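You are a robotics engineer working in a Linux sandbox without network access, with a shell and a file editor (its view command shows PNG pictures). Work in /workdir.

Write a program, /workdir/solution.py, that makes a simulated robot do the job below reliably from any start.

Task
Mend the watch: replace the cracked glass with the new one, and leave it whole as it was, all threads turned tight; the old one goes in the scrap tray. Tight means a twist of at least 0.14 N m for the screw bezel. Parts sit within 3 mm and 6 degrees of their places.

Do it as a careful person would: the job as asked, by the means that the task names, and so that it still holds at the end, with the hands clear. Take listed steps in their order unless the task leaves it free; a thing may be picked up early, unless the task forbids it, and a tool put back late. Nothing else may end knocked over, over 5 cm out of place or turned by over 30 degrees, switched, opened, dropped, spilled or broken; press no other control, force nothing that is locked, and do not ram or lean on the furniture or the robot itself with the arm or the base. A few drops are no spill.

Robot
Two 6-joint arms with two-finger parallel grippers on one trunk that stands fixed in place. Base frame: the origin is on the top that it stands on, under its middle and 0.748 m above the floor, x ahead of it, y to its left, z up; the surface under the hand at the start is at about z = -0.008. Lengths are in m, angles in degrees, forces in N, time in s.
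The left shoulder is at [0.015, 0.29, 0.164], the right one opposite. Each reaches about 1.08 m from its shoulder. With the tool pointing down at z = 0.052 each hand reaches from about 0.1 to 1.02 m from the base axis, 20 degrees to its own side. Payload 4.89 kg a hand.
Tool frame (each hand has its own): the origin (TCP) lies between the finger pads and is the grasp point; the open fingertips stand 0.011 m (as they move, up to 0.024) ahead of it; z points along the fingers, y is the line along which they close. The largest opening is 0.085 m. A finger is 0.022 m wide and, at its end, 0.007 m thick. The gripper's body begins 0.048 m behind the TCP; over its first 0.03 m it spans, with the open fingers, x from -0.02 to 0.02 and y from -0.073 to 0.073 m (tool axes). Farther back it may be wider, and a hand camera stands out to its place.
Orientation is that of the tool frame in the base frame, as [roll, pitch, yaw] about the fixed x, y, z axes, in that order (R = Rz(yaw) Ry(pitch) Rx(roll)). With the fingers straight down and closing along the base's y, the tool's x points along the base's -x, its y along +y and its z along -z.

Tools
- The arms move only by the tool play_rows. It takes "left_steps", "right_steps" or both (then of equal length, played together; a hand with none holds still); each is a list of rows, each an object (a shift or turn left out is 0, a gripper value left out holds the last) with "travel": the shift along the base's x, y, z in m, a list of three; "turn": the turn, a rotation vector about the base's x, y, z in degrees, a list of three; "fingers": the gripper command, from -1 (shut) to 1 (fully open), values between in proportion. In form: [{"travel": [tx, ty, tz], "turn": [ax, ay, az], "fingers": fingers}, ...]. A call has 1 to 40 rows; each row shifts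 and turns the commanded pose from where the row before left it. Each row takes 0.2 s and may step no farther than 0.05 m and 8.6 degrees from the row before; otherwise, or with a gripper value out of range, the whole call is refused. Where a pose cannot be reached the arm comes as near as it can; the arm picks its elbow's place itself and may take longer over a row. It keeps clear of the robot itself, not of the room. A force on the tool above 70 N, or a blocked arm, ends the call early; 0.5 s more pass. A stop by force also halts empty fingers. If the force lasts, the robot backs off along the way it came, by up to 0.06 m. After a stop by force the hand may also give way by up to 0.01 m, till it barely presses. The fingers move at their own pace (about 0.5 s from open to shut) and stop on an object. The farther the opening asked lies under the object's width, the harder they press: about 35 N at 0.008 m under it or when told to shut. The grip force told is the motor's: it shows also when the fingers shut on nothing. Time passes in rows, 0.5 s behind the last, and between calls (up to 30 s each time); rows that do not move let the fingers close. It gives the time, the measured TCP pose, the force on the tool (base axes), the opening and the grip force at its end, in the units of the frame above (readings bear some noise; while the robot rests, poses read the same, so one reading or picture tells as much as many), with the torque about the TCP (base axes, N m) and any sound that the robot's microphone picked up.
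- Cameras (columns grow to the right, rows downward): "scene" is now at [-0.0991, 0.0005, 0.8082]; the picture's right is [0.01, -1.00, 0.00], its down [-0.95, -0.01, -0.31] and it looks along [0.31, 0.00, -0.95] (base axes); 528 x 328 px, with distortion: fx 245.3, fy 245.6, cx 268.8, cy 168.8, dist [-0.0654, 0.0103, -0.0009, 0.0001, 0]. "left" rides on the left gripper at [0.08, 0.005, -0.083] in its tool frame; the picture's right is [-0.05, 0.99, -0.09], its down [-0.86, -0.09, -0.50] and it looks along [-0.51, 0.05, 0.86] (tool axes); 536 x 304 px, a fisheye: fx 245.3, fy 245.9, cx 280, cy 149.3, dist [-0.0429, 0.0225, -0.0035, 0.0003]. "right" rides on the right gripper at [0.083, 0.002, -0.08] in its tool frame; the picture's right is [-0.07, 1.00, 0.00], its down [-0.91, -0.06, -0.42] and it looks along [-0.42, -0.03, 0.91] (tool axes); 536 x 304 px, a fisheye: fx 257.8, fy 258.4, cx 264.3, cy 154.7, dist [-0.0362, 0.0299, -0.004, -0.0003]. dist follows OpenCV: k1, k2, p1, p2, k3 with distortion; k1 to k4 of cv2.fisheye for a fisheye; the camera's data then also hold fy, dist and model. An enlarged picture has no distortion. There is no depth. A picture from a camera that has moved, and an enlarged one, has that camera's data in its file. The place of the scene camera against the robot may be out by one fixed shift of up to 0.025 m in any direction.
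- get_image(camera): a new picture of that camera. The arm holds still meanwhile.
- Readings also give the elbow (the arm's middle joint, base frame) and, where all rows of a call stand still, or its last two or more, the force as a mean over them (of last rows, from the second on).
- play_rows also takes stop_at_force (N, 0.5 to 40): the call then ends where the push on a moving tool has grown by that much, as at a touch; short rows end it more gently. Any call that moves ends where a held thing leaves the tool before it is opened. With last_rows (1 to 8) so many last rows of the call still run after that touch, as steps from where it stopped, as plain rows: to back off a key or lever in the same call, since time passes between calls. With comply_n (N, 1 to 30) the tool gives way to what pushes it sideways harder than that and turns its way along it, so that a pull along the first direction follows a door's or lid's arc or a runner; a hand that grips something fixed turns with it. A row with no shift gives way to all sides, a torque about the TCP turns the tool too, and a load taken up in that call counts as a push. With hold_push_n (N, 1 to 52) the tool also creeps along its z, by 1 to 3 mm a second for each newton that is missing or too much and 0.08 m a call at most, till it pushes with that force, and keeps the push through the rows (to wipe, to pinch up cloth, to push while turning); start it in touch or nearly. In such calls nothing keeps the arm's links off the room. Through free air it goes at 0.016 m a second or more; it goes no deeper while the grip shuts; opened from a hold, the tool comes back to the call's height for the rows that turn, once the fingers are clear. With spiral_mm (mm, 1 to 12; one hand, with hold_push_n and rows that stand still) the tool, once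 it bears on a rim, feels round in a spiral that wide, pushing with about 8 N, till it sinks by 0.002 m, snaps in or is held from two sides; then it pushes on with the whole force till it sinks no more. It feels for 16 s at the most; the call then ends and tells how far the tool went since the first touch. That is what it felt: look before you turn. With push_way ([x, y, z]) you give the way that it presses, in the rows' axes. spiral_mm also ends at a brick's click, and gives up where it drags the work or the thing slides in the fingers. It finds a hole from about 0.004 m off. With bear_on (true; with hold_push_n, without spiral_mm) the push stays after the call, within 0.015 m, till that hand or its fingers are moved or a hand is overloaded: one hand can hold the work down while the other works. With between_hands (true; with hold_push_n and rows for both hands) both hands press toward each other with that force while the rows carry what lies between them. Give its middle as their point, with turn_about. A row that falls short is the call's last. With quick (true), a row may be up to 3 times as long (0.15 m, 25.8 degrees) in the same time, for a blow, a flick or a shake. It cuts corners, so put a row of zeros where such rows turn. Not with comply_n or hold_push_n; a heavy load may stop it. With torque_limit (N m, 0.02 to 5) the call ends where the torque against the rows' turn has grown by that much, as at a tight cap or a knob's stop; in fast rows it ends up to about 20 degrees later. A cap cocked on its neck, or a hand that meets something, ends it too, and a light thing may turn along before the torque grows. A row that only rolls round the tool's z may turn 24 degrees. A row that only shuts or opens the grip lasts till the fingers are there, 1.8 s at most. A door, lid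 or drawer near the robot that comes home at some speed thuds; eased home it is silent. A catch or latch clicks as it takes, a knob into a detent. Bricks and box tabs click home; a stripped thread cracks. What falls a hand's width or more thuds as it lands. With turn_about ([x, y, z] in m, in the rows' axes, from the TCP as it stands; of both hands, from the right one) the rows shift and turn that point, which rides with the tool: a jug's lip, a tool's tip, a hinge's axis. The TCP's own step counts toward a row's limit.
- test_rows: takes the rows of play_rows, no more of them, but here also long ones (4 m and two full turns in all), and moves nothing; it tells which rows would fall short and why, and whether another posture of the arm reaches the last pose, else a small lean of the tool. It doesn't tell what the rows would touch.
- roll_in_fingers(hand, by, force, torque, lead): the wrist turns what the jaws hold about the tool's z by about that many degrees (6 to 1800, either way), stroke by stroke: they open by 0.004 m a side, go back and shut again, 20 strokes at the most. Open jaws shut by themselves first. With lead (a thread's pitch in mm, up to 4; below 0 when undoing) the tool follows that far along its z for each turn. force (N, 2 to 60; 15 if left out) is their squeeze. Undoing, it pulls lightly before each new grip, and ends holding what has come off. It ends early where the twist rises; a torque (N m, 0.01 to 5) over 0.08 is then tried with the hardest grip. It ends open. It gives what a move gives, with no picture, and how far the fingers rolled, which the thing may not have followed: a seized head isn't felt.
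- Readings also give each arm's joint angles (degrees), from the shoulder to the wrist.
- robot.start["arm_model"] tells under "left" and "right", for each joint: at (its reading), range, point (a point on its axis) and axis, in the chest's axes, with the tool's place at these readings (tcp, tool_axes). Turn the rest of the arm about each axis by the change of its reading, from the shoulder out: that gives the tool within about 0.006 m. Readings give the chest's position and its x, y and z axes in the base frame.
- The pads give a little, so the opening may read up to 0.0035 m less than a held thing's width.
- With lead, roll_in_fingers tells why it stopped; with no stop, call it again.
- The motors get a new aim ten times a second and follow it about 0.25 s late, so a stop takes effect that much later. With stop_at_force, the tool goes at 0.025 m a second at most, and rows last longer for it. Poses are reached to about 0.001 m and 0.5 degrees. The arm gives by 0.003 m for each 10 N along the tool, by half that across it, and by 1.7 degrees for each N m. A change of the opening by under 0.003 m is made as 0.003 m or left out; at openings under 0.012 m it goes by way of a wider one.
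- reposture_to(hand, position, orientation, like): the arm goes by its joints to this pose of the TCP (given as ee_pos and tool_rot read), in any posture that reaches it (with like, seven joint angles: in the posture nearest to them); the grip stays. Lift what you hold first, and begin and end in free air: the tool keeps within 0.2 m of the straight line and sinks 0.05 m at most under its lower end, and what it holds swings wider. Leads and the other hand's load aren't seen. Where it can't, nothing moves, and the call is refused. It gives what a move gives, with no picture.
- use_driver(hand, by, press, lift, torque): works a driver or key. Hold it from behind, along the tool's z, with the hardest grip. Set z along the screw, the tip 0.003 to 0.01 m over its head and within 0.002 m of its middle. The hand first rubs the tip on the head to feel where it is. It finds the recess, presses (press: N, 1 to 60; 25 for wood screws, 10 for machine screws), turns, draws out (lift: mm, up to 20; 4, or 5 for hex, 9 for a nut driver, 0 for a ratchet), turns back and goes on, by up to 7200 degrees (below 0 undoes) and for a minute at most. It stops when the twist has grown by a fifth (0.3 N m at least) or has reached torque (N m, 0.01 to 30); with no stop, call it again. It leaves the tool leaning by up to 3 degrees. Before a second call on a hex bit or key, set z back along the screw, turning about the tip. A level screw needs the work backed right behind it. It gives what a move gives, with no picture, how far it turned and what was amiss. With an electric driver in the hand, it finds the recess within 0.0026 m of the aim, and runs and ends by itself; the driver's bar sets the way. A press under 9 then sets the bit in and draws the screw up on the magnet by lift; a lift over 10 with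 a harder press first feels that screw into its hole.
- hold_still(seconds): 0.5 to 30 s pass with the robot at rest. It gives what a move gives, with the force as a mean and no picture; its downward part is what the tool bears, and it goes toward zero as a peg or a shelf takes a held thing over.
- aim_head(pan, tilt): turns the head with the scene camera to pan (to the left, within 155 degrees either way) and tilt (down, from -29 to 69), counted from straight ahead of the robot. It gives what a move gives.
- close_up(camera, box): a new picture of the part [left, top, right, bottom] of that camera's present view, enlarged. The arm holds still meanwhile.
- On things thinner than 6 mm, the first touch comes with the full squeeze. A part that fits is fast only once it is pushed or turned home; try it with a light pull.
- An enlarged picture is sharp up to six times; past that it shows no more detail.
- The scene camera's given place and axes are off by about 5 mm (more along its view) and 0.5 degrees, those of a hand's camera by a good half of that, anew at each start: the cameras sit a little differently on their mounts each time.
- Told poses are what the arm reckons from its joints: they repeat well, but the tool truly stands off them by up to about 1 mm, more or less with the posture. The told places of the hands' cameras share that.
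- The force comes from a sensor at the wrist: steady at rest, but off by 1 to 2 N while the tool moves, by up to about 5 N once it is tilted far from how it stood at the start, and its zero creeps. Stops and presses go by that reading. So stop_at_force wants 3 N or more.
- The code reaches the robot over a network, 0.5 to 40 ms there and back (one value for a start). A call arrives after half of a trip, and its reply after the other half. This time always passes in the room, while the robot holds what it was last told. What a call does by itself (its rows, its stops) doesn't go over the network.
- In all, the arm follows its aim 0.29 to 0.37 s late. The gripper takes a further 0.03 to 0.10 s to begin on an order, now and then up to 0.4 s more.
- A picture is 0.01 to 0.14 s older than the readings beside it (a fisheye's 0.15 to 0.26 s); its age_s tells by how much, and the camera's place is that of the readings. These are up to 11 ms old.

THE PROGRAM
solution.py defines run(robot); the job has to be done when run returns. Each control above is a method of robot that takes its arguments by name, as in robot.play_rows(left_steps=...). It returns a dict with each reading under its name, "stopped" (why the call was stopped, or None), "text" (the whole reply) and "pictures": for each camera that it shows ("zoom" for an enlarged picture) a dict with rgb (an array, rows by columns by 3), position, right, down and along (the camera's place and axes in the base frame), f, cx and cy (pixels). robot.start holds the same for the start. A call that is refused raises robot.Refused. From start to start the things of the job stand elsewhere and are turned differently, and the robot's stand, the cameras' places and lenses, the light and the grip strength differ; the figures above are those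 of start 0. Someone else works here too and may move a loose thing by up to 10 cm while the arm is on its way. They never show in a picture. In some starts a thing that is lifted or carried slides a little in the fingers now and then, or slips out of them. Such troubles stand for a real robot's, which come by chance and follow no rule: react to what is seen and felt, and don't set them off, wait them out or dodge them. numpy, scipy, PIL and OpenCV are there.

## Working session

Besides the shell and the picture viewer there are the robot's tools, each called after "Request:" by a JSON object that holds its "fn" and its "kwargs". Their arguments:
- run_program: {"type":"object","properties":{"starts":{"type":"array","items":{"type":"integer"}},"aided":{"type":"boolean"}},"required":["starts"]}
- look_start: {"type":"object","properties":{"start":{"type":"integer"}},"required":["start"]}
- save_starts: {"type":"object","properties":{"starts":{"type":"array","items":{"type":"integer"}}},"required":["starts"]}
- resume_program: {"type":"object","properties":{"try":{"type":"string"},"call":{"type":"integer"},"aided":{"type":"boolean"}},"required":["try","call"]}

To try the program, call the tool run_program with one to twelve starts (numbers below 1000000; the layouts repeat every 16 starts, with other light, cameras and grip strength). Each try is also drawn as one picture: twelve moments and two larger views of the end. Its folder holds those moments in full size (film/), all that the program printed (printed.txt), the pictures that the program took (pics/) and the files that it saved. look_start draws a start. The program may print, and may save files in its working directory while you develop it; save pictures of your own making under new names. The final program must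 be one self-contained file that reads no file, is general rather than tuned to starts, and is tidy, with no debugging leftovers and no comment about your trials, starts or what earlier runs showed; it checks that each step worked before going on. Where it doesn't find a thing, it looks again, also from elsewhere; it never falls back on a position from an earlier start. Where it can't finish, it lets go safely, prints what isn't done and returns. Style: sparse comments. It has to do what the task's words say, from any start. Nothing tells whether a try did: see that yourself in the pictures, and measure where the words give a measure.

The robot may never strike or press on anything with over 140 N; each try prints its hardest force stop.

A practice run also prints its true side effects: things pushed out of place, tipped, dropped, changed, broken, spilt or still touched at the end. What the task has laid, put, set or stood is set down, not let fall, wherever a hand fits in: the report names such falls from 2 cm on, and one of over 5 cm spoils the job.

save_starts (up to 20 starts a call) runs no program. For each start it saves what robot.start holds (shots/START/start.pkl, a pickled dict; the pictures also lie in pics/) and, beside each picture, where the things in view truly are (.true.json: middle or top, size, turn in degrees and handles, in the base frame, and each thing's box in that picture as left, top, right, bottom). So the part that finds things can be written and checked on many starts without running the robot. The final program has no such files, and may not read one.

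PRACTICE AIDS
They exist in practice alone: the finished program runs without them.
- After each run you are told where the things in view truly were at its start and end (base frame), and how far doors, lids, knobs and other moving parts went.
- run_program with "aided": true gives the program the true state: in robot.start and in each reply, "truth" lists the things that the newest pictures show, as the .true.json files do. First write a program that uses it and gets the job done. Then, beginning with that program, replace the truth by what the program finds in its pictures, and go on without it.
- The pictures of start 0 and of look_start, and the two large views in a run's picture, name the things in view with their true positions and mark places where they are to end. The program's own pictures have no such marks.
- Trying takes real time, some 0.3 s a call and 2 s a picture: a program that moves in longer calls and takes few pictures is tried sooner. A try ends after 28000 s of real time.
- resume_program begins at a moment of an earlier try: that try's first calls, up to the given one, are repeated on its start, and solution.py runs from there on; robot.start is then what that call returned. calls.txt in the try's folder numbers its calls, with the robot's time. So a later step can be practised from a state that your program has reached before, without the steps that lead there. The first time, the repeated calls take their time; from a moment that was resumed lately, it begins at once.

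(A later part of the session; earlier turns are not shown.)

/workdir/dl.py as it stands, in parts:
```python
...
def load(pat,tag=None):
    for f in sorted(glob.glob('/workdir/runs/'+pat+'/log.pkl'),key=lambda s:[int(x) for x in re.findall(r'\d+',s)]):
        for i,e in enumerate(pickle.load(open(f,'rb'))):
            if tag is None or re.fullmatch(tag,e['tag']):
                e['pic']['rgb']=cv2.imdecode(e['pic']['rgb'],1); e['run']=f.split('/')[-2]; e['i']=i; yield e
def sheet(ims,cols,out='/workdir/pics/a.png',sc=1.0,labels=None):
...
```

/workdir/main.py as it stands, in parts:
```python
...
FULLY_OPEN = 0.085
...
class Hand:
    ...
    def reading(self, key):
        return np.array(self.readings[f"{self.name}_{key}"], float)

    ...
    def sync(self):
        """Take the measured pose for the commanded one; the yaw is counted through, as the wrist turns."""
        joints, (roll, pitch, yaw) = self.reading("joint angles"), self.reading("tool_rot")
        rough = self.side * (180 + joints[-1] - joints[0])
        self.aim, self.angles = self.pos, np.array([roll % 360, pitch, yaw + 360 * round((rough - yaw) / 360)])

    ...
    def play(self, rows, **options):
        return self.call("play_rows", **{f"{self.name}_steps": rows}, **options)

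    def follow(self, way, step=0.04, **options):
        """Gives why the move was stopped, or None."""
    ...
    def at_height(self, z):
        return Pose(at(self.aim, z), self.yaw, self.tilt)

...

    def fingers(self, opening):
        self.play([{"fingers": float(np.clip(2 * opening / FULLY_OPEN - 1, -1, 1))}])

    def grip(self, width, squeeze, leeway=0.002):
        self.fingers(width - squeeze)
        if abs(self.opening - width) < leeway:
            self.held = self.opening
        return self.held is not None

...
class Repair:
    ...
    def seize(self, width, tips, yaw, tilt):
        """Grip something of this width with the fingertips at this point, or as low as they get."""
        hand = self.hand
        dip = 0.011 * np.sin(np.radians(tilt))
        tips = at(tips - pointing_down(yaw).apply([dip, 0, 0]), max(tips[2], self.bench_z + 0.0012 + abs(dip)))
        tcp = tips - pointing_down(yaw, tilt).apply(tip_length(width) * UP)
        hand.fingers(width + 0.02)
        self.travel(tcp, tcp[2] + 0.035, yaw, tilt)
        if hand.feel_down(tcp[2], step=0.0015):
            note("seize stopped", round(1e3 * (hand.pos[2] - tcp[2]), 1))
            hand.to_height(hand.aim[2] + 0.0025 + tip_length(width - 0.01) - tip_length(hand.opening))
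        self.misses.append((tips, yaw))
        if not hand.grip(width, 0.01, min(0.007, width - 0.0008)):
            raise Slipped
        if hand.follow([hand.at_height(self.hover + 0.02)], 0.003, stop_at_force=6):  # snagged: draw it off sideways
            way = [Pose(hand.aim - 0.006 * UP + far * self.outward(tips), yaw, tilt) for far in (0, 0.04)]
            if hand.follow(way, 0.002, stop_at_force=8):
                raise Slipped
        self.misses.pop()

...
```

View /workdir/pics/a.png

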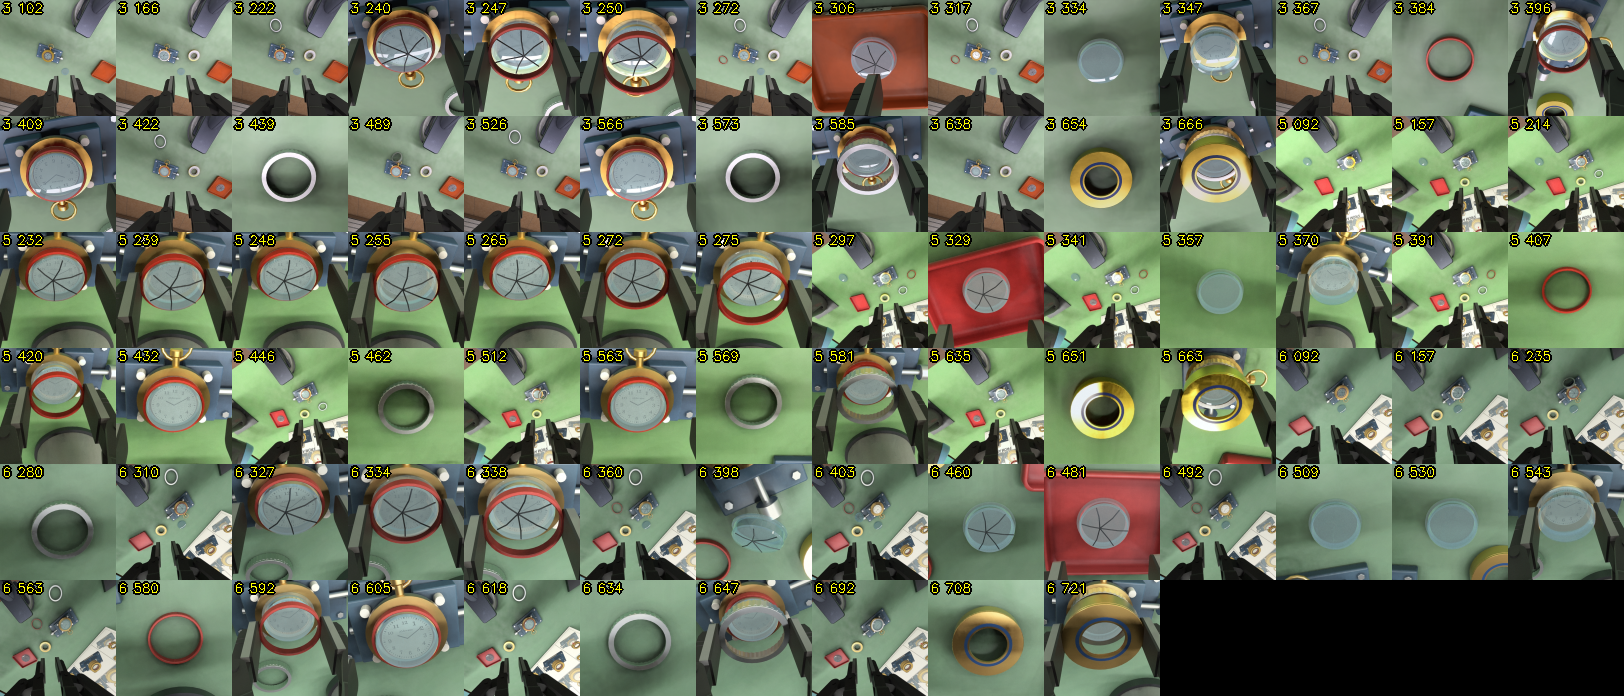

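```bash
cd /workdir && grep -v test_rows runs/071_start5006/calls.txt | awk '($1>160&&$1<285)||($1>360&&$1<445)' | awk '{printf "%s:%.1f%s ", $1,$2-t,($4=="play_rows"?"":substr($4,1,1)); t=$2}'; for r in 5003 5005; do echo; grep roll_in runs/071_start$r/calls.txt | tail -2 | tr '\n' ' '; done; cat main.py devtail.py > solution.py
```

```text
161:222.0 162:1.7 163:0.8 164:34.8r 165:1.2 167:0.8 169:1.5 170:1.0 171:0.8 173:0.8 176:7.8 177:0.8 178:1.0h 179:0.1g 182:1.5 183:0.8 184:1.0h 185:0.0g 188:1.9 189:0.8 190:1.1h 191:0.0g 194:3.1 195:0.8 196:1.0h 197:0.0g 200:3.0 201:0.8 202:1.0h 203:0.0g 205:1.3 206:0.8 207:1.0h 208:0.0c 210:4.5 211:0.8 212:1.0h 213:0.0c 215:2.4 216:0.8 217:1.0h 218:0.0c 221:5.7 222:0.8 223:1.0h 224:0.0g 230:1.4 232:2.0 233:0.8 234:5.4 235:1.0 236:5.6 238:1.8 239:1.1 240:6.7 241:1.0 242:1.2 244:0.8 246:1.0 248:1.1 249:1.0h 250:0.0c 251:1.1 253:0.8 254:1.1 255:4.2 256:1.0 258:2.2 260:2.2 261:3.2 262:4.9 263:1.1 264:1.4 266:0.8 269:2.4 270:1.2 271:1.0h 272:0.1g 275:4.5 276:0.8 277:1.0h 278:0.0c 280:4.4 281:0.8 282:1.0h 283:0.0c 361:95.3h 362:0.0c 364:2.7 365:1.2 366:1.0h 367:0.0c 369:4.5 370:0.8 371:1.0h 372:0.0c 374:2.4 375:0.8 376:1.1h 377:0.0c 380:4.9 381:0.8 382:1.0h 383:0.1g 402:1.4 404:2.3 405:0.8 406:5.4 407:1.0 408:6.0 410:2.6 411:1.0 412:8.5 413:1.0 414:1.4 416:0.8 418:1.0 420:1.1 421:1.0h 422:0.0c 423:1.0 425:0.9 426:1.0 427:4.4 428:1.0 430:2.0 432:1.6 433:1.0h 434:0.1g 435:2.6 436:4.3 437:1.4 438:1.4 440:0.8 441:1.0h 442:0.0c 
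562 816.4 s roll_in_fingers 569 839.9 s roll_in_fingers 
557 813.1 s roll_in_fingers 564 844.6 s roll_in_fingers 
```

Request:
{"fn": "run_program", "kwargs": {"starts": [5006], "aided": true}}

```text
start 5006: the program ran to its end; ended at 771 s after 519 calls; force stops 0; side effects: none; picture: runs/072_start5006/film.png
truly, at the start (base frame, m): new glass middle [0.267, 0.08, -0.003], turned 27.0 degrees; sealing ring middle [0.178, 0.11, 0.033], turned -83.0 degrees; watch lid middle [0.178, 0.11, 0.036], turned -83.0 degrees; cracked glass middle [0.178, 0.11, 0.034], turned -83.0 degrees; scrap tray top [0.226, -0.166, -0.005], turned -95.0 degrees; leaflet middle [0.499, 0.137, 0.129], turned -64.0 degrees
truly, at the end (base frame, m): new glass middle [0.178, 0.11, 0.034], turned 28.0 degrees; sealing ring middle [0.178, 0.111, 0.033], turned -57.0 degrees; screw bezel middle [0.178, 0.11, 0.034], turned 77.0 degrees; watch lid middle [0.178, 0.11, 0.036], turned -82.0 degrees; cracked glass middle [0.227, -0.164, 0.001], turned -63.0 degrees; scrap tray top [0.226, -0.166, -0.005], turned -95.0 degrees; leaflet middle [0.499, 0.137, 0.129], turned -64.0 degrees; scrap tray middle [0.226, -0.166, 0.0], turned -95.0 degrees; white frame middle [0.394, -0.917, 0.011], turned -83.0 degrees; frame rest middle [0.392, -0.917, -0.002], turned -83.0 degrees; lens rest middle [0.502, -0.905, 0.0], turned -83.0 degrees
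The watch is mended.
END [(0, -9), (1, -10), (0, -9), (0, -7)] 2
```

```bash
cd /workdir && cp final_v8.py solution.py
```

```text
(no output)
```

```bash
cd /workdir && cat > solution.py <<'EOF'
def run(robot):
    s=robot.start; print(s.get('stopped'),s.get('left_ee_pos'),s.get('left_force'),s.get('left_opening'))
EOF
cp solution.py nop.py; grep -v test_rows runs/071_start5006/calls.txt | awk '($1>338&&$1<362)' | awk '{printf "%s:%.1f%s ", $1,$2-t,($4=="play_rows"?"":substr($4,1,1)); t=$2}'
```

```text
339:460.6 340:4.4 341:1.0 342:1.8 344:0.8 346:1.4 347:1.0 348:0.8 350:0.8 353:1.8 354:1.0 355:1.0h 356:0.1g 358:1.3 360:2.6 361:1.0h 
```

Request:
{"fn": "resume_program", "kwargs": {"try": "071_start5006", "call": 235}}

```text
start 5006: the program ran to its end; ended at 324 s after 0 calls; force stops 1, the hardest at 105 N; side effects: hunter bezel is still touched; picture: runs/073_start5006/film.png
truly, at the start (base frame, m): new glass middle [0.267, 0.08, -0.003], turned 27.0 degrees; sealing ring middle [0.178, 0.11, 0.033], turned -83.0 degrees; watch lid middle [0.178, 0.11, 0.036], turned -83.0 degrees; cracked glass middle [0.178, 0.11, 0.034], turned -83.0 degrees; scrap tray top [0.226, -0.166, -0.005], turned -95.0 degrees; leaflet middle [0.499, 0.137, 0.129], turned -64.0 degrees
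truly, at the end (base frame, m): new glass middle [0.267, 0.08, -0.003], turned 27.0 degrees; screw bezel middle [0.134, 0.116, 0.015], turned 52.0 degrees; watch lid middle [0.23, -0.032, -0.002], turned -83.0 degrees; cracked glass middle [0.179, 0.11, 0.034], turned -83.0 degrees; scrap tray top [0.226, -0.166, -0.005], turned -95.0 degrees; scrap tray middle [0.226, -0.166, 0.0], turned -95.0 degrees; leaflet middle [0.499, 0.137, 0.129], turned -64.0 degrees; white frame middle [0.394, -0.917, 0.011], turned -83.0 degrees; frame rest middle [0.392, -0.917, -0.002], turned -83.0 degrees; lens rest middle [0.502, -0.905, 0.0], turned -83.0 degrees
stopped in row 1 (left hand): the force on the tool passed its limit at 105 N (the readings are from after the stop); the commanded pose is now the measured one [0.1391, 0.1153, 0.0355] [1.6, -1.1, 2.3] 0.0549
```

Request:
{"fn": "resume_program", "kwargs": {"try": "071_start5006", "call": 407}}

```text
start 5006: the program ran to its end; ended at 516 s after 0 calls; force stops 1, the hardest at 105 N; side effects: hunter old glass is still touched; picture: runs/074_start5006/film.png
truly, at the start (base frame, m): new glass middle [0.267, 0.08, -0.003], turned 27.0 degrees; sealing ring middle [0.178, 0.11, 0.033], turned -83.0 degrees; watch lid middle [0.178, 0.11, 0.036], turned -83.0 degrees; cracked glass middle [0.178, 0.11, 0.034], turned -83.0 degrees; scrap tray top [0.226, -0.166, -0.005], turned -95.0 degrees; leaflet middle [0.499, 0.137, 0.129], turned -64.0 degrees
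truly, at the end (base frame, m): new glass middle [0.267, 0.08, -0.003], turned 27.0 degrees; sealing ring middle [0.111, 0.001, -0.006], turned -69.0 degrees; screw bezel middle [0.054, 0.137, -0.005], turned 41.0 degrees; watch lid middle [0.23, -0.032, -0.002], turned -83.0 degrees; cracked glass middle [0.216, -0.163, 0.001], turned -80.0 degrees; scrap tray middle [0.224, -0.166, 0.0], turned -95.0 degrees; white frame middle [0.394, -0.917, 0.011], turned -83.0 degrees; frame rest middle [0.392, -0.917, -0.002], turned -83.0 degrees; leaflet middle [0.499, 0.137, 0.129], turned -64.0 degrees; lens rest middle [0.502, -0.905, 0.0], turned -83.0 degrees
None [0.1935, -0.1442, 0.0291] [4.4, -0.2, 10.6] 0.0347
```

```bash
cd /workdir && cp final_v8.py solution.py
```

```text
(no output)
```

```bash
cd /workdir && python - <<'EOF'
s=open('main.py').read()
def sub(a,b):
    global s
    assert s.count(a)==1,a
    s=s.replace(a,b)
sub('''    def fingers(self, opening):
        self.play([{"fingers": float(np.clip(2 * opening / FULLY_OPEN - 1, -1, 1))}])
''','''    def fingers(self, *openings, **options):
        self.play([{"fingers": float(np.clip(2 * opening / FULLY_OPEN - 1, -1, 1))} for opening in openings], **options)

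    def close_gently(self, opening):
        """In small steps, giving way to whatever the fingers meet."""
        self.fingers(*np.arange(opening, self.opening - 0.002, 0.0035)[::-1], comply_n=5)
        self.sync()
''')
sub('''        self.misses.append((tips, yaw))
        if not hand.grip(width, 0.01,''','''        self.misses.append((tips, yaw))
        hand.close_gently(width - 0.01)
        if not hand.grip(width, 0.01,''')
open('main.py','w').write(s)
EOF
cat main.py > solution.py; cat >> solution.py <<'EOF'
def note(*a): pass
def run(robot):
    r=dict(robot.start); r.setdefault('arm_model', dict(left=dict(point=[[0.06,0.42]])))
    h=Hand(robot,'left',r)
    def show(t): print(t,(h.pos*1e3).round(1),h.reading('tool_rot'),h.reading('force'),round(h.opening*1e3,1),str(r.get('stopped'))[:70])
    show('before'); w=h.opening-0.02
    h.close_gently(w-0.01); show('closed')
    print(h.grip(w,0.01,0.007)); show('grip')
    h.tilt=round(h.angles[1]); h.follow([h.at_height(0.1)],0.003,stop_at_force=6); show('up')
EOF
```

```text
(no output)
```

Request:
{"fn": "resume_program", "kwargs": {"try": "071_start5006", "call": 234}}

```text
start 5006: the program ran to its end; ended at 331 s after 3 calls; force stops 0; side effects: hunter bezel is still touched; picture: runs/075_start5006/film.png
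truly, at the start (base frame, m): new glass middle [0.267, 0.08, -0.003], turned 27.0 degrees; sealing ring middle [0.178, 0.11, 0.033], turned -83.0 degrees; watch lid middle [0.178, 0.11, 0.036], turned -83.0 degrees; cracked glass middle [0.178, 0.11, 0.034], turned -83.0 degrees; scrap tray top [0.226, -0.166, -0.005], turned -95.0 degrees; leaflet middle [0.499, 0.137, 0.129], turned -64.0 degrees
truly, at the end (base frame, m): new glass middle [0.267, 0.08, -0.003], turned 27.0 degrees; screw bezel middle [0.133, 0.117, 0.078], turned 53.0 degrees; watch lid middle [0.23, -0.032, -0.002], turned -83.0 degrees; cracked glass middle [0.179, 0.11, 0.034], turned -83.0 degrees; scrap tray top [0.226, -0.166, -0.005], turned -95.0 degrees; scrap tray middle [0.226, -0.166, 0.0], turned -95.0 degrees; leaflet middle [0.499, 0.137, 0.129], turned -64.0 degrees; white frame middle [0.394, -0.917, 0.011], turned -83.0 degrees; frame rest middle [0.392, -0.917, -0.002], turned -83.0 degrees; lens rest middle [0.502, -0.905, 0.0], turned -83.0 degrees
before [138.7 114.2  30.6] [-1.798e+02  1.000e-01  1.000e-01] [ 1.4 -0.1  1.4] 75.3 None
closed [138.2 116.   35.4] [-1.787e+02 -2.000e-01  1.000e-01] [ 0.8 -0.8  3.9] 54.9 None
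True
grip [138.2 116.   35.4] [-1.787e+02 -2.000e-01  1.000e-01] [ 0.9 -0.8  3.9] 54.9 None
up [138.  116.3  99.3] [1.795e+02 1.000e-01 1.000e-01] [ 0.7  0.4 -0.2] 54.9 None
```

```bash
cd /workdir && cat main.py > solution.py; cat >> solution.py <<'EOF'
def note(*a): pass
def run(robot):
    r=dict(robot.start); r.setdefault('arm_model', dict(left=dict(point=[[0.06,0.42]]),right=dict(point=[[0.06,-0.42]])))
    h=Hand(robot,'left' if r['left_ee_pos'][2]<0.1 else 'right',r)
    t0=h.reading('ft_torque')[2]; h.fingers(0.02); y0=h.reading('tool_rot')[2]; out=[]
    for k in range(10):
        h.play([{'turn':[0,0,1.0]},{},{}]); out.append((round(float(h.reading('tool_rot')[2]-y0),1),round(float(h.reading('ft_torque')[2]-t0),2)))
    print('undo',out)
EOF
cp solution.py probe.py
```

```text
(no output)
```

Request:
{"fn": "resume_program", "kwargs": {"try": "071_start5003", "call": 569}}

```text
start 5003: the program ran to its end; ended at 854 s after 11 calls; force stops 0; side effects: hunter bezel is still touched; picture: runs/076_start5003/film.png
truly, at the start (base frame, m): new glass middle [0.257, 0.044, 0.004], turned 126.0 degrees; watch lid middle [0.204, -0.07, 0.038], turned 97.0 degrees; cracked glass middle [0.204, -0.07, 0.037], turned 97.0 degrees; scrap tray top [0.163, 0.232, 0.002], turned 91.0 degrees
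truly, at the end (base frame, m): new glass middle [0.204, -0.07, 0.037], turned 126.0 degrees; sealing ring middle [0.204, -0.07, 0.036], turned 111.0 degrees; screw bezel middle [0.204, -0.07, 0.036], turned -46.0 degrees; watch lid middle [0.15, 0.056, 0.005], turned 97.0 degrees; cracked glass middle [0.166, 0.227, 0.008], turned 97.0 degrees; scrap tray top [0.163, 0.232, 0.002], turned 91.0 degrees; scrap tray middle [0.163, 0.232, 0.008], turned 91.0 degrees; leaflet middle [-0.171, -0.037, 0.129], turned 95.0 degrees
undo [(0.6, -0.25), (1.7, -0.24), (2.8, -0.24), (3.6, -0.25), (4.7, -0.23), (5.8, -0.2), (6.7, -0.22), (7.9, -0.15), (8.8, -0.2), (9.8, -0.19)]
```

Request:
{"fn": "resume_program", "kwargs": {"try": "071_start5005", "call": 564}}

```text
start 5005: the program ran to its end; ended at 858 s after 11 calls; force stops 0; side effects: hunter bezel is still touched; picture: runs/077_start5005/film.png
truly, at the start (base frame, m): new glass middle [0.048, -0.165, 0.001], turned -107.0 degrees; sealing ring middle [0.159, 0.021, 0.034], turned -95.0 degrees; watch lid middle [0.159, 0.021, 0.036], turned -95.0 degrees; cracked glass middle [0.159, 0.021, 0.035], turned -95.0 degrees; scrap tray top [0.213, -0.192, -0.001], turned -17.0 degrees; leaflet middle [0.469, -0.042, 0.125], turned -102.0 degrees; scrap tray middle [0.213, -0.192, 0.004], turned -17.0 degrees
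truly, at the end (base frame, m): new glass middle [0.158, 0.021, 0.035], turned -107.0 degrees; screw bezel middle [0.159, 0.021, 0.034], turned -27.0 degrees; watch lid middle [0.263, -0.048, 0.002], turned -95.0 degrees; cracked glass middle [0.214, -0.187, 0.005], turned -11.0 degrees; scrap tray top [0.213, -0.192, -0.001], turned -17.0 degrees; scrap tray middle [0.213, -0.192, 0.004], turned -17.0 degrees; leaflet middle [0.469, -0.042, 0.125], turned -102.0 degrees; lens rest middle [0.274, -1.037, 0.005], turned -95.0 degrees
undo [(0.9, -0.22), (2.1, -0.21), (2.8, -0.19), (4.0, -0.18), (5.0, -0.16), (6.0, -0.17), (7.0, -0.15), (8.1, -0.14), (8.9, -0.13), (10.1, -0.11)]
```

```bash
cd /workdir && cp final_v8.py solution.py
```

```text
(no output)
```

```bash
cd /workdir && cmp solution.py final_v8.py && echo "solution.py is final_v8"; python - <<'EOF'
s=open('main.py').read()
a="self.fingers(*np.arange(opening, self.opening - 0.002, 0.0035)[::-1], comply_n=5)"
assert s.count(a)==1
s=s.replace(a,"self.fingers(*np.linspace(self.opening, opening, 9)[1:], comply_n=5)")
open('main.py','w').write(s)
EOF
diff main.py main_v8.py; cat exp_drop.py; cat main.py devtail.py exp_drop.py > solution.py
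```

```text
solution.py is final_v8
500,506c500,501
<     def fingers(self, *openings, **options):
<         self.play([{"fingers": float(np.clip(2 * opening / FULLY_OPEN - 1, -1, 1))} for opening in openings], **options)
< 
<     def close_gently(self, opening):
<         """In small steps, giving way to whatever the fingers meet."""
<         self.fingers(*np.linspace(self.opening, opening, 9)[1:], comply_n=5)
<         self.sync()
---
>     def fingers(self, opening):
>         self.play([{"fingers": float(np.clip(2 * opening / FULLY_OPEN - 1, -1, 1))}])
898d892
<         hand.close_gently(width - 0.01)
def _experiment(p):
    TN = {'lid':'watch lid','bezel':'screw bezel','ring':'sealing ring'}
    rng = np.random.default_rng(int(abs(p.start['left_ee_pos'][0])*1e4) + int(p.start['pictures']['left']['rgb'].sum()) % 1000)
    find = Changes.find
    def t_find(c, room):
        r = find(c, room); t = p.truth[TN.get(c.part.name, c.part.name)]
        print('F%s' % t['tilt'], None if r[0]<0.33 else round(1e3*np.linalg.norm(r[1]-t['centre'])), end=' ')
        return r
    turn = Repair.turn_over
    def t_turn(*a):
        print('flip', end=' '); turn(*a)
    move = Repair.move
    seen = set()
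    def t_move(j, part, deliver, *b):
        left = [0 if part in seen or part == GLASS else 2]; seen.add(part)
        def d():
            if not left[0]: return deliver()
            left[0] -= 1; h = j.hand
            a, r = rng.uniform(-2.2, 0.7) * h.side, rng.uniform(0.02, 0.055)
            j.carry(part, j.watch + r*np.array([np.cos(a), np.sin(a)]))
            w = h.opening; h.fingers(w+0.008); h.fingers(w-0.006)
            print('|', part.name[:3], round(r*1e3), end=' '); note('injected', part.name)
            j.rescues = 0
            h.check_hold()
        move(j, part, d, *b)
    Repair.move, Changes.find, Repair.turn_over = t_move, t_find, t_turn
    _run(p)
```

Request:
{"fn": "run_program", "kwargs": {"starts": [6002,6005,6011,6014], "aided": true}}

```text
start 6002: the program ran to its end; ended at 1440 s after 1077 calls; force stops 0; side effects: none; picture: runs/078_start6002/film.png
truly, at the start (base frame, m): new glass middle [0.11, -0.012, 0.005], turned 168.0 degrees; watch lid middle [0.164, 0.111, 0.04], turned -88.0 degrees; cracked glass middle [0.164, 0.111, 0.039], turned -88.0 degrees; scrap tray top [0.184, -0.187, 0.003], turned -105.0 degrees; leaflet middle [0.432, 0.18, 0.138], turned -105.0 degrees; scrap tray middle [0.184, -0.187, 0.009], turned -105.0 degrees
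truly, at the end (base frame, m): new glass middle [0.164, 0.111, 0.039], turned 168.0 degrees; sealing ring middle [0.164, 0.111, 0.038], turned -13.0 degrees; screw bezel middle [0.164, 0.111, 0.038], turned -77.0 degrees; watch lid middle [0.164, 0.111, 0.04], turned -114.0 degrees; cracked glass middle [0.186, -0.183, 0.009], turned -103.0 degrees; scrap tray top [0.184, -0.187, 0.003], turned -105.0 degrees; leaflet middle [0.432, 0.18, 0.138], turned -105.0 degrees; scrap tray middle [0.184, -0.187, 0.009], turned -105.0 degrees; white frame middle [0.296, -0.929, 0.019], turned -88.0 degrees; lens rest middle [0.404, -0.926, 0.009], turned -88.0 degrees; frame rest middle [0.294, -0.93, 0.006], turned -88.0 degrees
| lid 22 S lid F20 11 R 0 | lid 27 S lid F21 6 R 0 | bez 35 S bez F41 1 R 0 | bez 38 S bez F29 1 R 0 | rin 36 S rin | rin 39 S rin F148 2 R 0 | cra 49 S cra F33 3 R 0 | cra 42 S cra The watch is mended.
END [(1, -7), (1, -8), (1, -8), (1, -6)] 4

start 6005: the program ran to its end; ended at 1966 s after 1932 calls; force stops 0; side effects: none; picture: runs/078_start6005/film.png
truly, at the start (base frame, m): new glass middle [0.267, 0.049, -0.001], turned 111.0 degrees; watch lid middle [0.163, 0.142, 0.034], turned -84.0 degrees; cracked glass middle [0.163, 0.142, 0.033], turned -84.0 degrees; scrap tray top [0.216, -0.125, -0.002], turned -84.0 degrees; leaflet middle [0.437, 0.209, 0.135], turned -80.0 degrees; scrap tray middle [0.216, -0.125, 0.002], turned -84.0 degrees
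truly, at the end (base frame, m): 
| lid 47 S lid | lid 41 S lid F180 4 R 0 S lid flip F0 5 R 1 | bez 20 S bez F46 0 R 0 S bez F0 None | rin 32 S rin F90 5 R 0 | rin 24 S rin F146 2 R 0 | cra 29 S cra F0 59 R 0 S cra F0 58 R 0 S cra F0 59 R 0 S cra F0 59 R 0 S cra F0 59 R 0 S cra F0 59 R 0 S cra F0 59 R 0 S cra F0 59 R 0 S cra F0 59 R 0 S cra F0 59 R 0 S cra F0 59 R 0 S cra F0 60 R 0 S cra F0 60 R 0 S cra F0 60 R 0 S cra F0 60 R 0 S cra F0 60 R 0 S cra F0 60 R 0 S cra F0 60 R 0 S cra Stopped: cannot get the cracked glass to its place. Not done: scrap the cracked glass, fit the new glass, fit the ring, screw the bezel tight, click the lid on.
END [(163, -41), (148, -43), (126, -42), (144, -39)] 273

start 6011: the program ran to its end; ended at 1962 s after 1614 calls; force stops 0; side effects: none; picture: runs/078_start6011/film.png
truly, at the start (base frame, m): new glass middle [0.257, 0.044, 0.004], turned 126.0 degrees; sealing ring middle [0.204, -0.07, 0.036], turned 97.0 degrees; watch lid middle [0.204, -0.07, 0.038], turned 97.0 degrees; cracked glass middle [0.204, -0.07, 0.037], turned 97.0 degrees; scrap tray top [0.163, 0.232, 0.002], turned 91.0 degrees; scrap tray middle [0.163, 0.232, 0.008], turned 91.0 degrees
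truly, at the end (base frame, m): new glass middle [0.205, -0.07, 0.037], turned 126.0 degrees; sealing ring middle [0.205, -0.07, 0.036], turned 7.0 degrees; screw bezel middle [0.204, -0.07, 0.036], turned 69.0 degrees; watch lid middle [0.204, -0.07, 0.038], turned 4.0 degrees; cracked glass middle [0.165, 0.229, 0.008], turned -169.0 degrees; scrap tray top [0.163, 0.232, 0.002], turned 91.0 degrees; scrap tray middle [0.163, 0.232, 0.008], turned 91.0 degrees; leaflet middle [-0.171, -0.037, 0.129], turned 95.0 degrees
| lid 23 S lid | lid 28 S lid F180 3 R 0 flip | bez 31 S bez F63 1 R 0 S bez F63 1 R 1 S bez F63 1 R -1 S bez F63 1 R 0 S bez F63 1 R 1 S bez F61 1 R -1 S bez F61 1 R 0 | bez 37 S bez F180 1 R 0 flip | rin 33 S rin | rin 40 S rin F0 3 R 0 | cra 54 S cra F33 2 R 0 R 0 | cra 42 S cra The watch is mended.
END [(1, -7), (1, -8), (1, -8), (1, -6)] 4

start 6014: the program ran to its end; ended at 1551 s after 1221 calls; force stops 0; side effects: none; picture: runs/078_start6014/film.png
truly, at the start (base frame, m): new glass middle [0.267, 0.08, -0.003], turned 27.0 degrees; watch lid middle [0.178, 0.11, 0.036], turned -83.0 degrees; cracked glass middle [0.178, 0.11, 0.034], turned -83.0 degrees; scrap tray top [0.226, -0.166, -0.005], turned -95.0 degrees; leaflet middle [0.499, 0.137, 0.129], turned -64.0 degrees
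truly, at the end (base frame, m): new glass middle [0.178, 0.111, 0.034], turned 32.0 degrees; sealing ring middle [0.177, 0.11, 0.033], turned -81.0 degrees; screw bezel middle [0.178, 0.11, 0.034], turned -27.0 degrees; watch lid middle [0.178, 0.11, 0.036], turned -52.0 degrees; cracked glass middle [0.227, -0.164, 0.001], turned -143.0 degrees; scrap tray top [0.226, -0.166, -0.005], turned -95.0 degrees; leaflet middle [0.499, 0.137, 0.129], turned -64.0 degrees; scrap tray middle [0.226, -0.166, 0.0], turned -95.0 degrees; white frame middle [0.394, -0.917, 0.011], turned -83.0 degrees; frame rest middle [0.392, -0.917, -0.002], turned -83.0 degrees; lens rest middle [0.502, -0.905, 0.0], turned -83.0 degrees
| lid 48 S lid F164 2 R 0 flip F0 4 R 1 S lid | lid 37 S lid F39 3 R 0 | bez 24 S bez F21 2 R 0 | bez 27 S bez F38 1 R 0 | rin 37 S rin F161 2 R 0 | rin 28 S rin F158 1 R 0 | cra 38 S cra F17 1 R 0 | cra 37 S cra The watch is mended.
END [(1, -9), (1, -10), (0, -9), (0, -7)] 2
```

```bash
cd /workdir && cp final_v8.py solution.py; ls -d runs/07[89]_*
```

```text
runs/078_start6002
runs/078_start6005
runs/078_start6011
runs/078_start6014
```

```bash
cd /workdir && awk '/## injected cracked/{f=1} f' runs/078_start6005/trace.txt | grep '##\|> cracked\|> new\|> sealing' | head -24 | cut -c1-120; python - <<'EOF'
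from dl import *
es=[e for e in load('078_start6005','scrap_glass.*snapshots:zoom')][:6]
sheet([e['pic']['rgb'].copy() for e in es],3,sc=0.85,labels=[e['n'] for e in es])
print({k:(v.get('centre'),v.get('tilt')) for k,v in es[-1]['truth'].items() if 'glass' in k or 'ring' in k or 'lid' in k or 'bezel' in k})
EOF
```

```text
    ## injected cracked glass
    ## SLIPPED cracked glass
    ## on bench cracked glass [ 0.2828  0.0326 -0.0067] 0.66 0.45
    ## lines 0.009
    ## fallen cracked glass 0.78 [138.  96.   9.] [-0.16 -0.49  0.85]
    ## R 0
    ## seize stopped 8.8
    ## SLIPPED cracked glass
    ## fallen cracked glass 0.78 [138.  96.  10.] [-0.21 -0.47  0.86]
    ## R 0
    ## seize stopped 6.3
    ## SLIPPED cracked glass
    ## fallen cracked glass 0.77 [138.  96.   9.] [-0.17 -0.51  0.85]
    ## R 0
    ## seize stopped 7.8
    ## SLIPPED cracked glass
    ## fallen cracked glass 0.78 [137.  96.  10.] [-0.21 -0.47  0.85]
    ## R 0
    ## seize stopped 8.3
    ## SLIPPED cracked glass
    ## fallen cracked glass 0.79 [138.  96.  10.] [-0.25 -0.47  0.85]
    ## R 0
    ## seize stopped 6.2
    ## SLIPPED cracked glass
{'new glass': ([0.283, 0.032, -0.001], 0), 'watch lid': ([0.15, -0.001, 0.001], 0), 'cracked glass': ([0.164, 0.143, 0.033], 0), 'sealing ring': ([0.223, 0.007, -0.003], 180), 'screw bezel': ([0.037, 0.151, -0.002], 0)}
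```

View /workdir/pics/a.png

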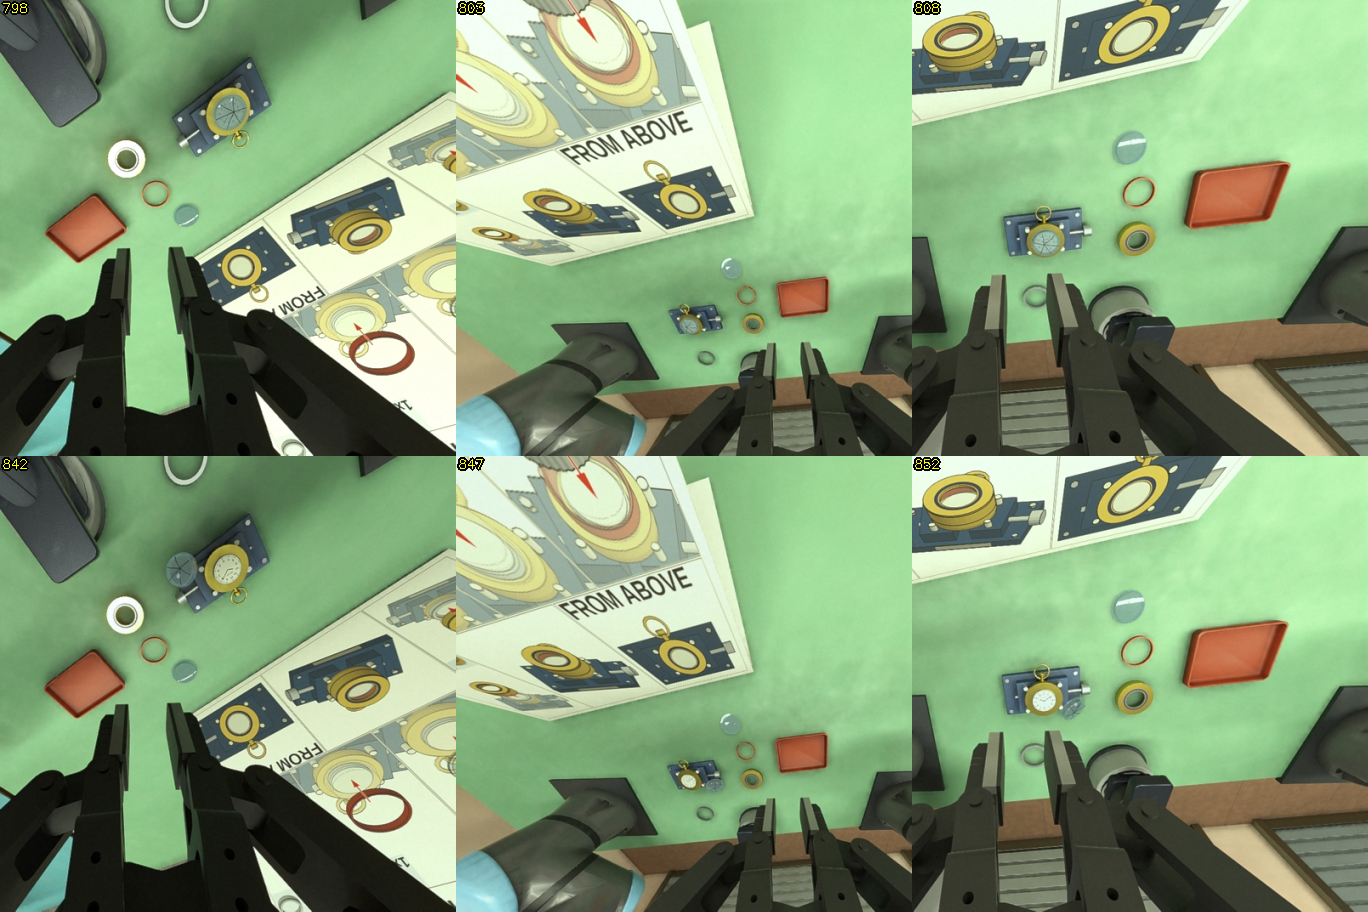

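```bash
cd /workdir && ls && wc -l main.py solution.py && grep -n "## injected" runs/078_start6005/trace.txt | tail
```

```text
build.py
devtail.py
dl.py
e1.py
ed.py
exp.py
exp_drop.py
exp_head.py
exp_knock.py
exp_lib.py
exp_slip.py
exp_w.py
fall.py
final_v5.py
final_v7.py
final_v8.py
lib0.py
main.py
main_v1.py
main_v2.py
main_v3.py
main_v4.py
main_v5.py
main_v6.py
main_v7.py
main_v8.py
mk.py
mont.py
nop.py
pics
probe.py
reachplot.py
room.py
runs
shots
solution.py
start0
t1.py
t10.py
t11.py
t12.py
t13.py
t14.py
t15.py
t16.py
t17.py
t18.py
t19.py
t2.py
t20.py
t21.py
t22.py
t3.py
t4.py
t5.py
t6.py
t7.py
t8.py
t9.py
tn.sh
tr.sh
v0.py
  1171 main.py
  1149 solution.py
  2320 total
77:    ## injected lid
103:    ## injected lid
312:    ## injected bezel
510:    ## injected ring
584:    ## injected ring
663:    ## injected cracked glass
```

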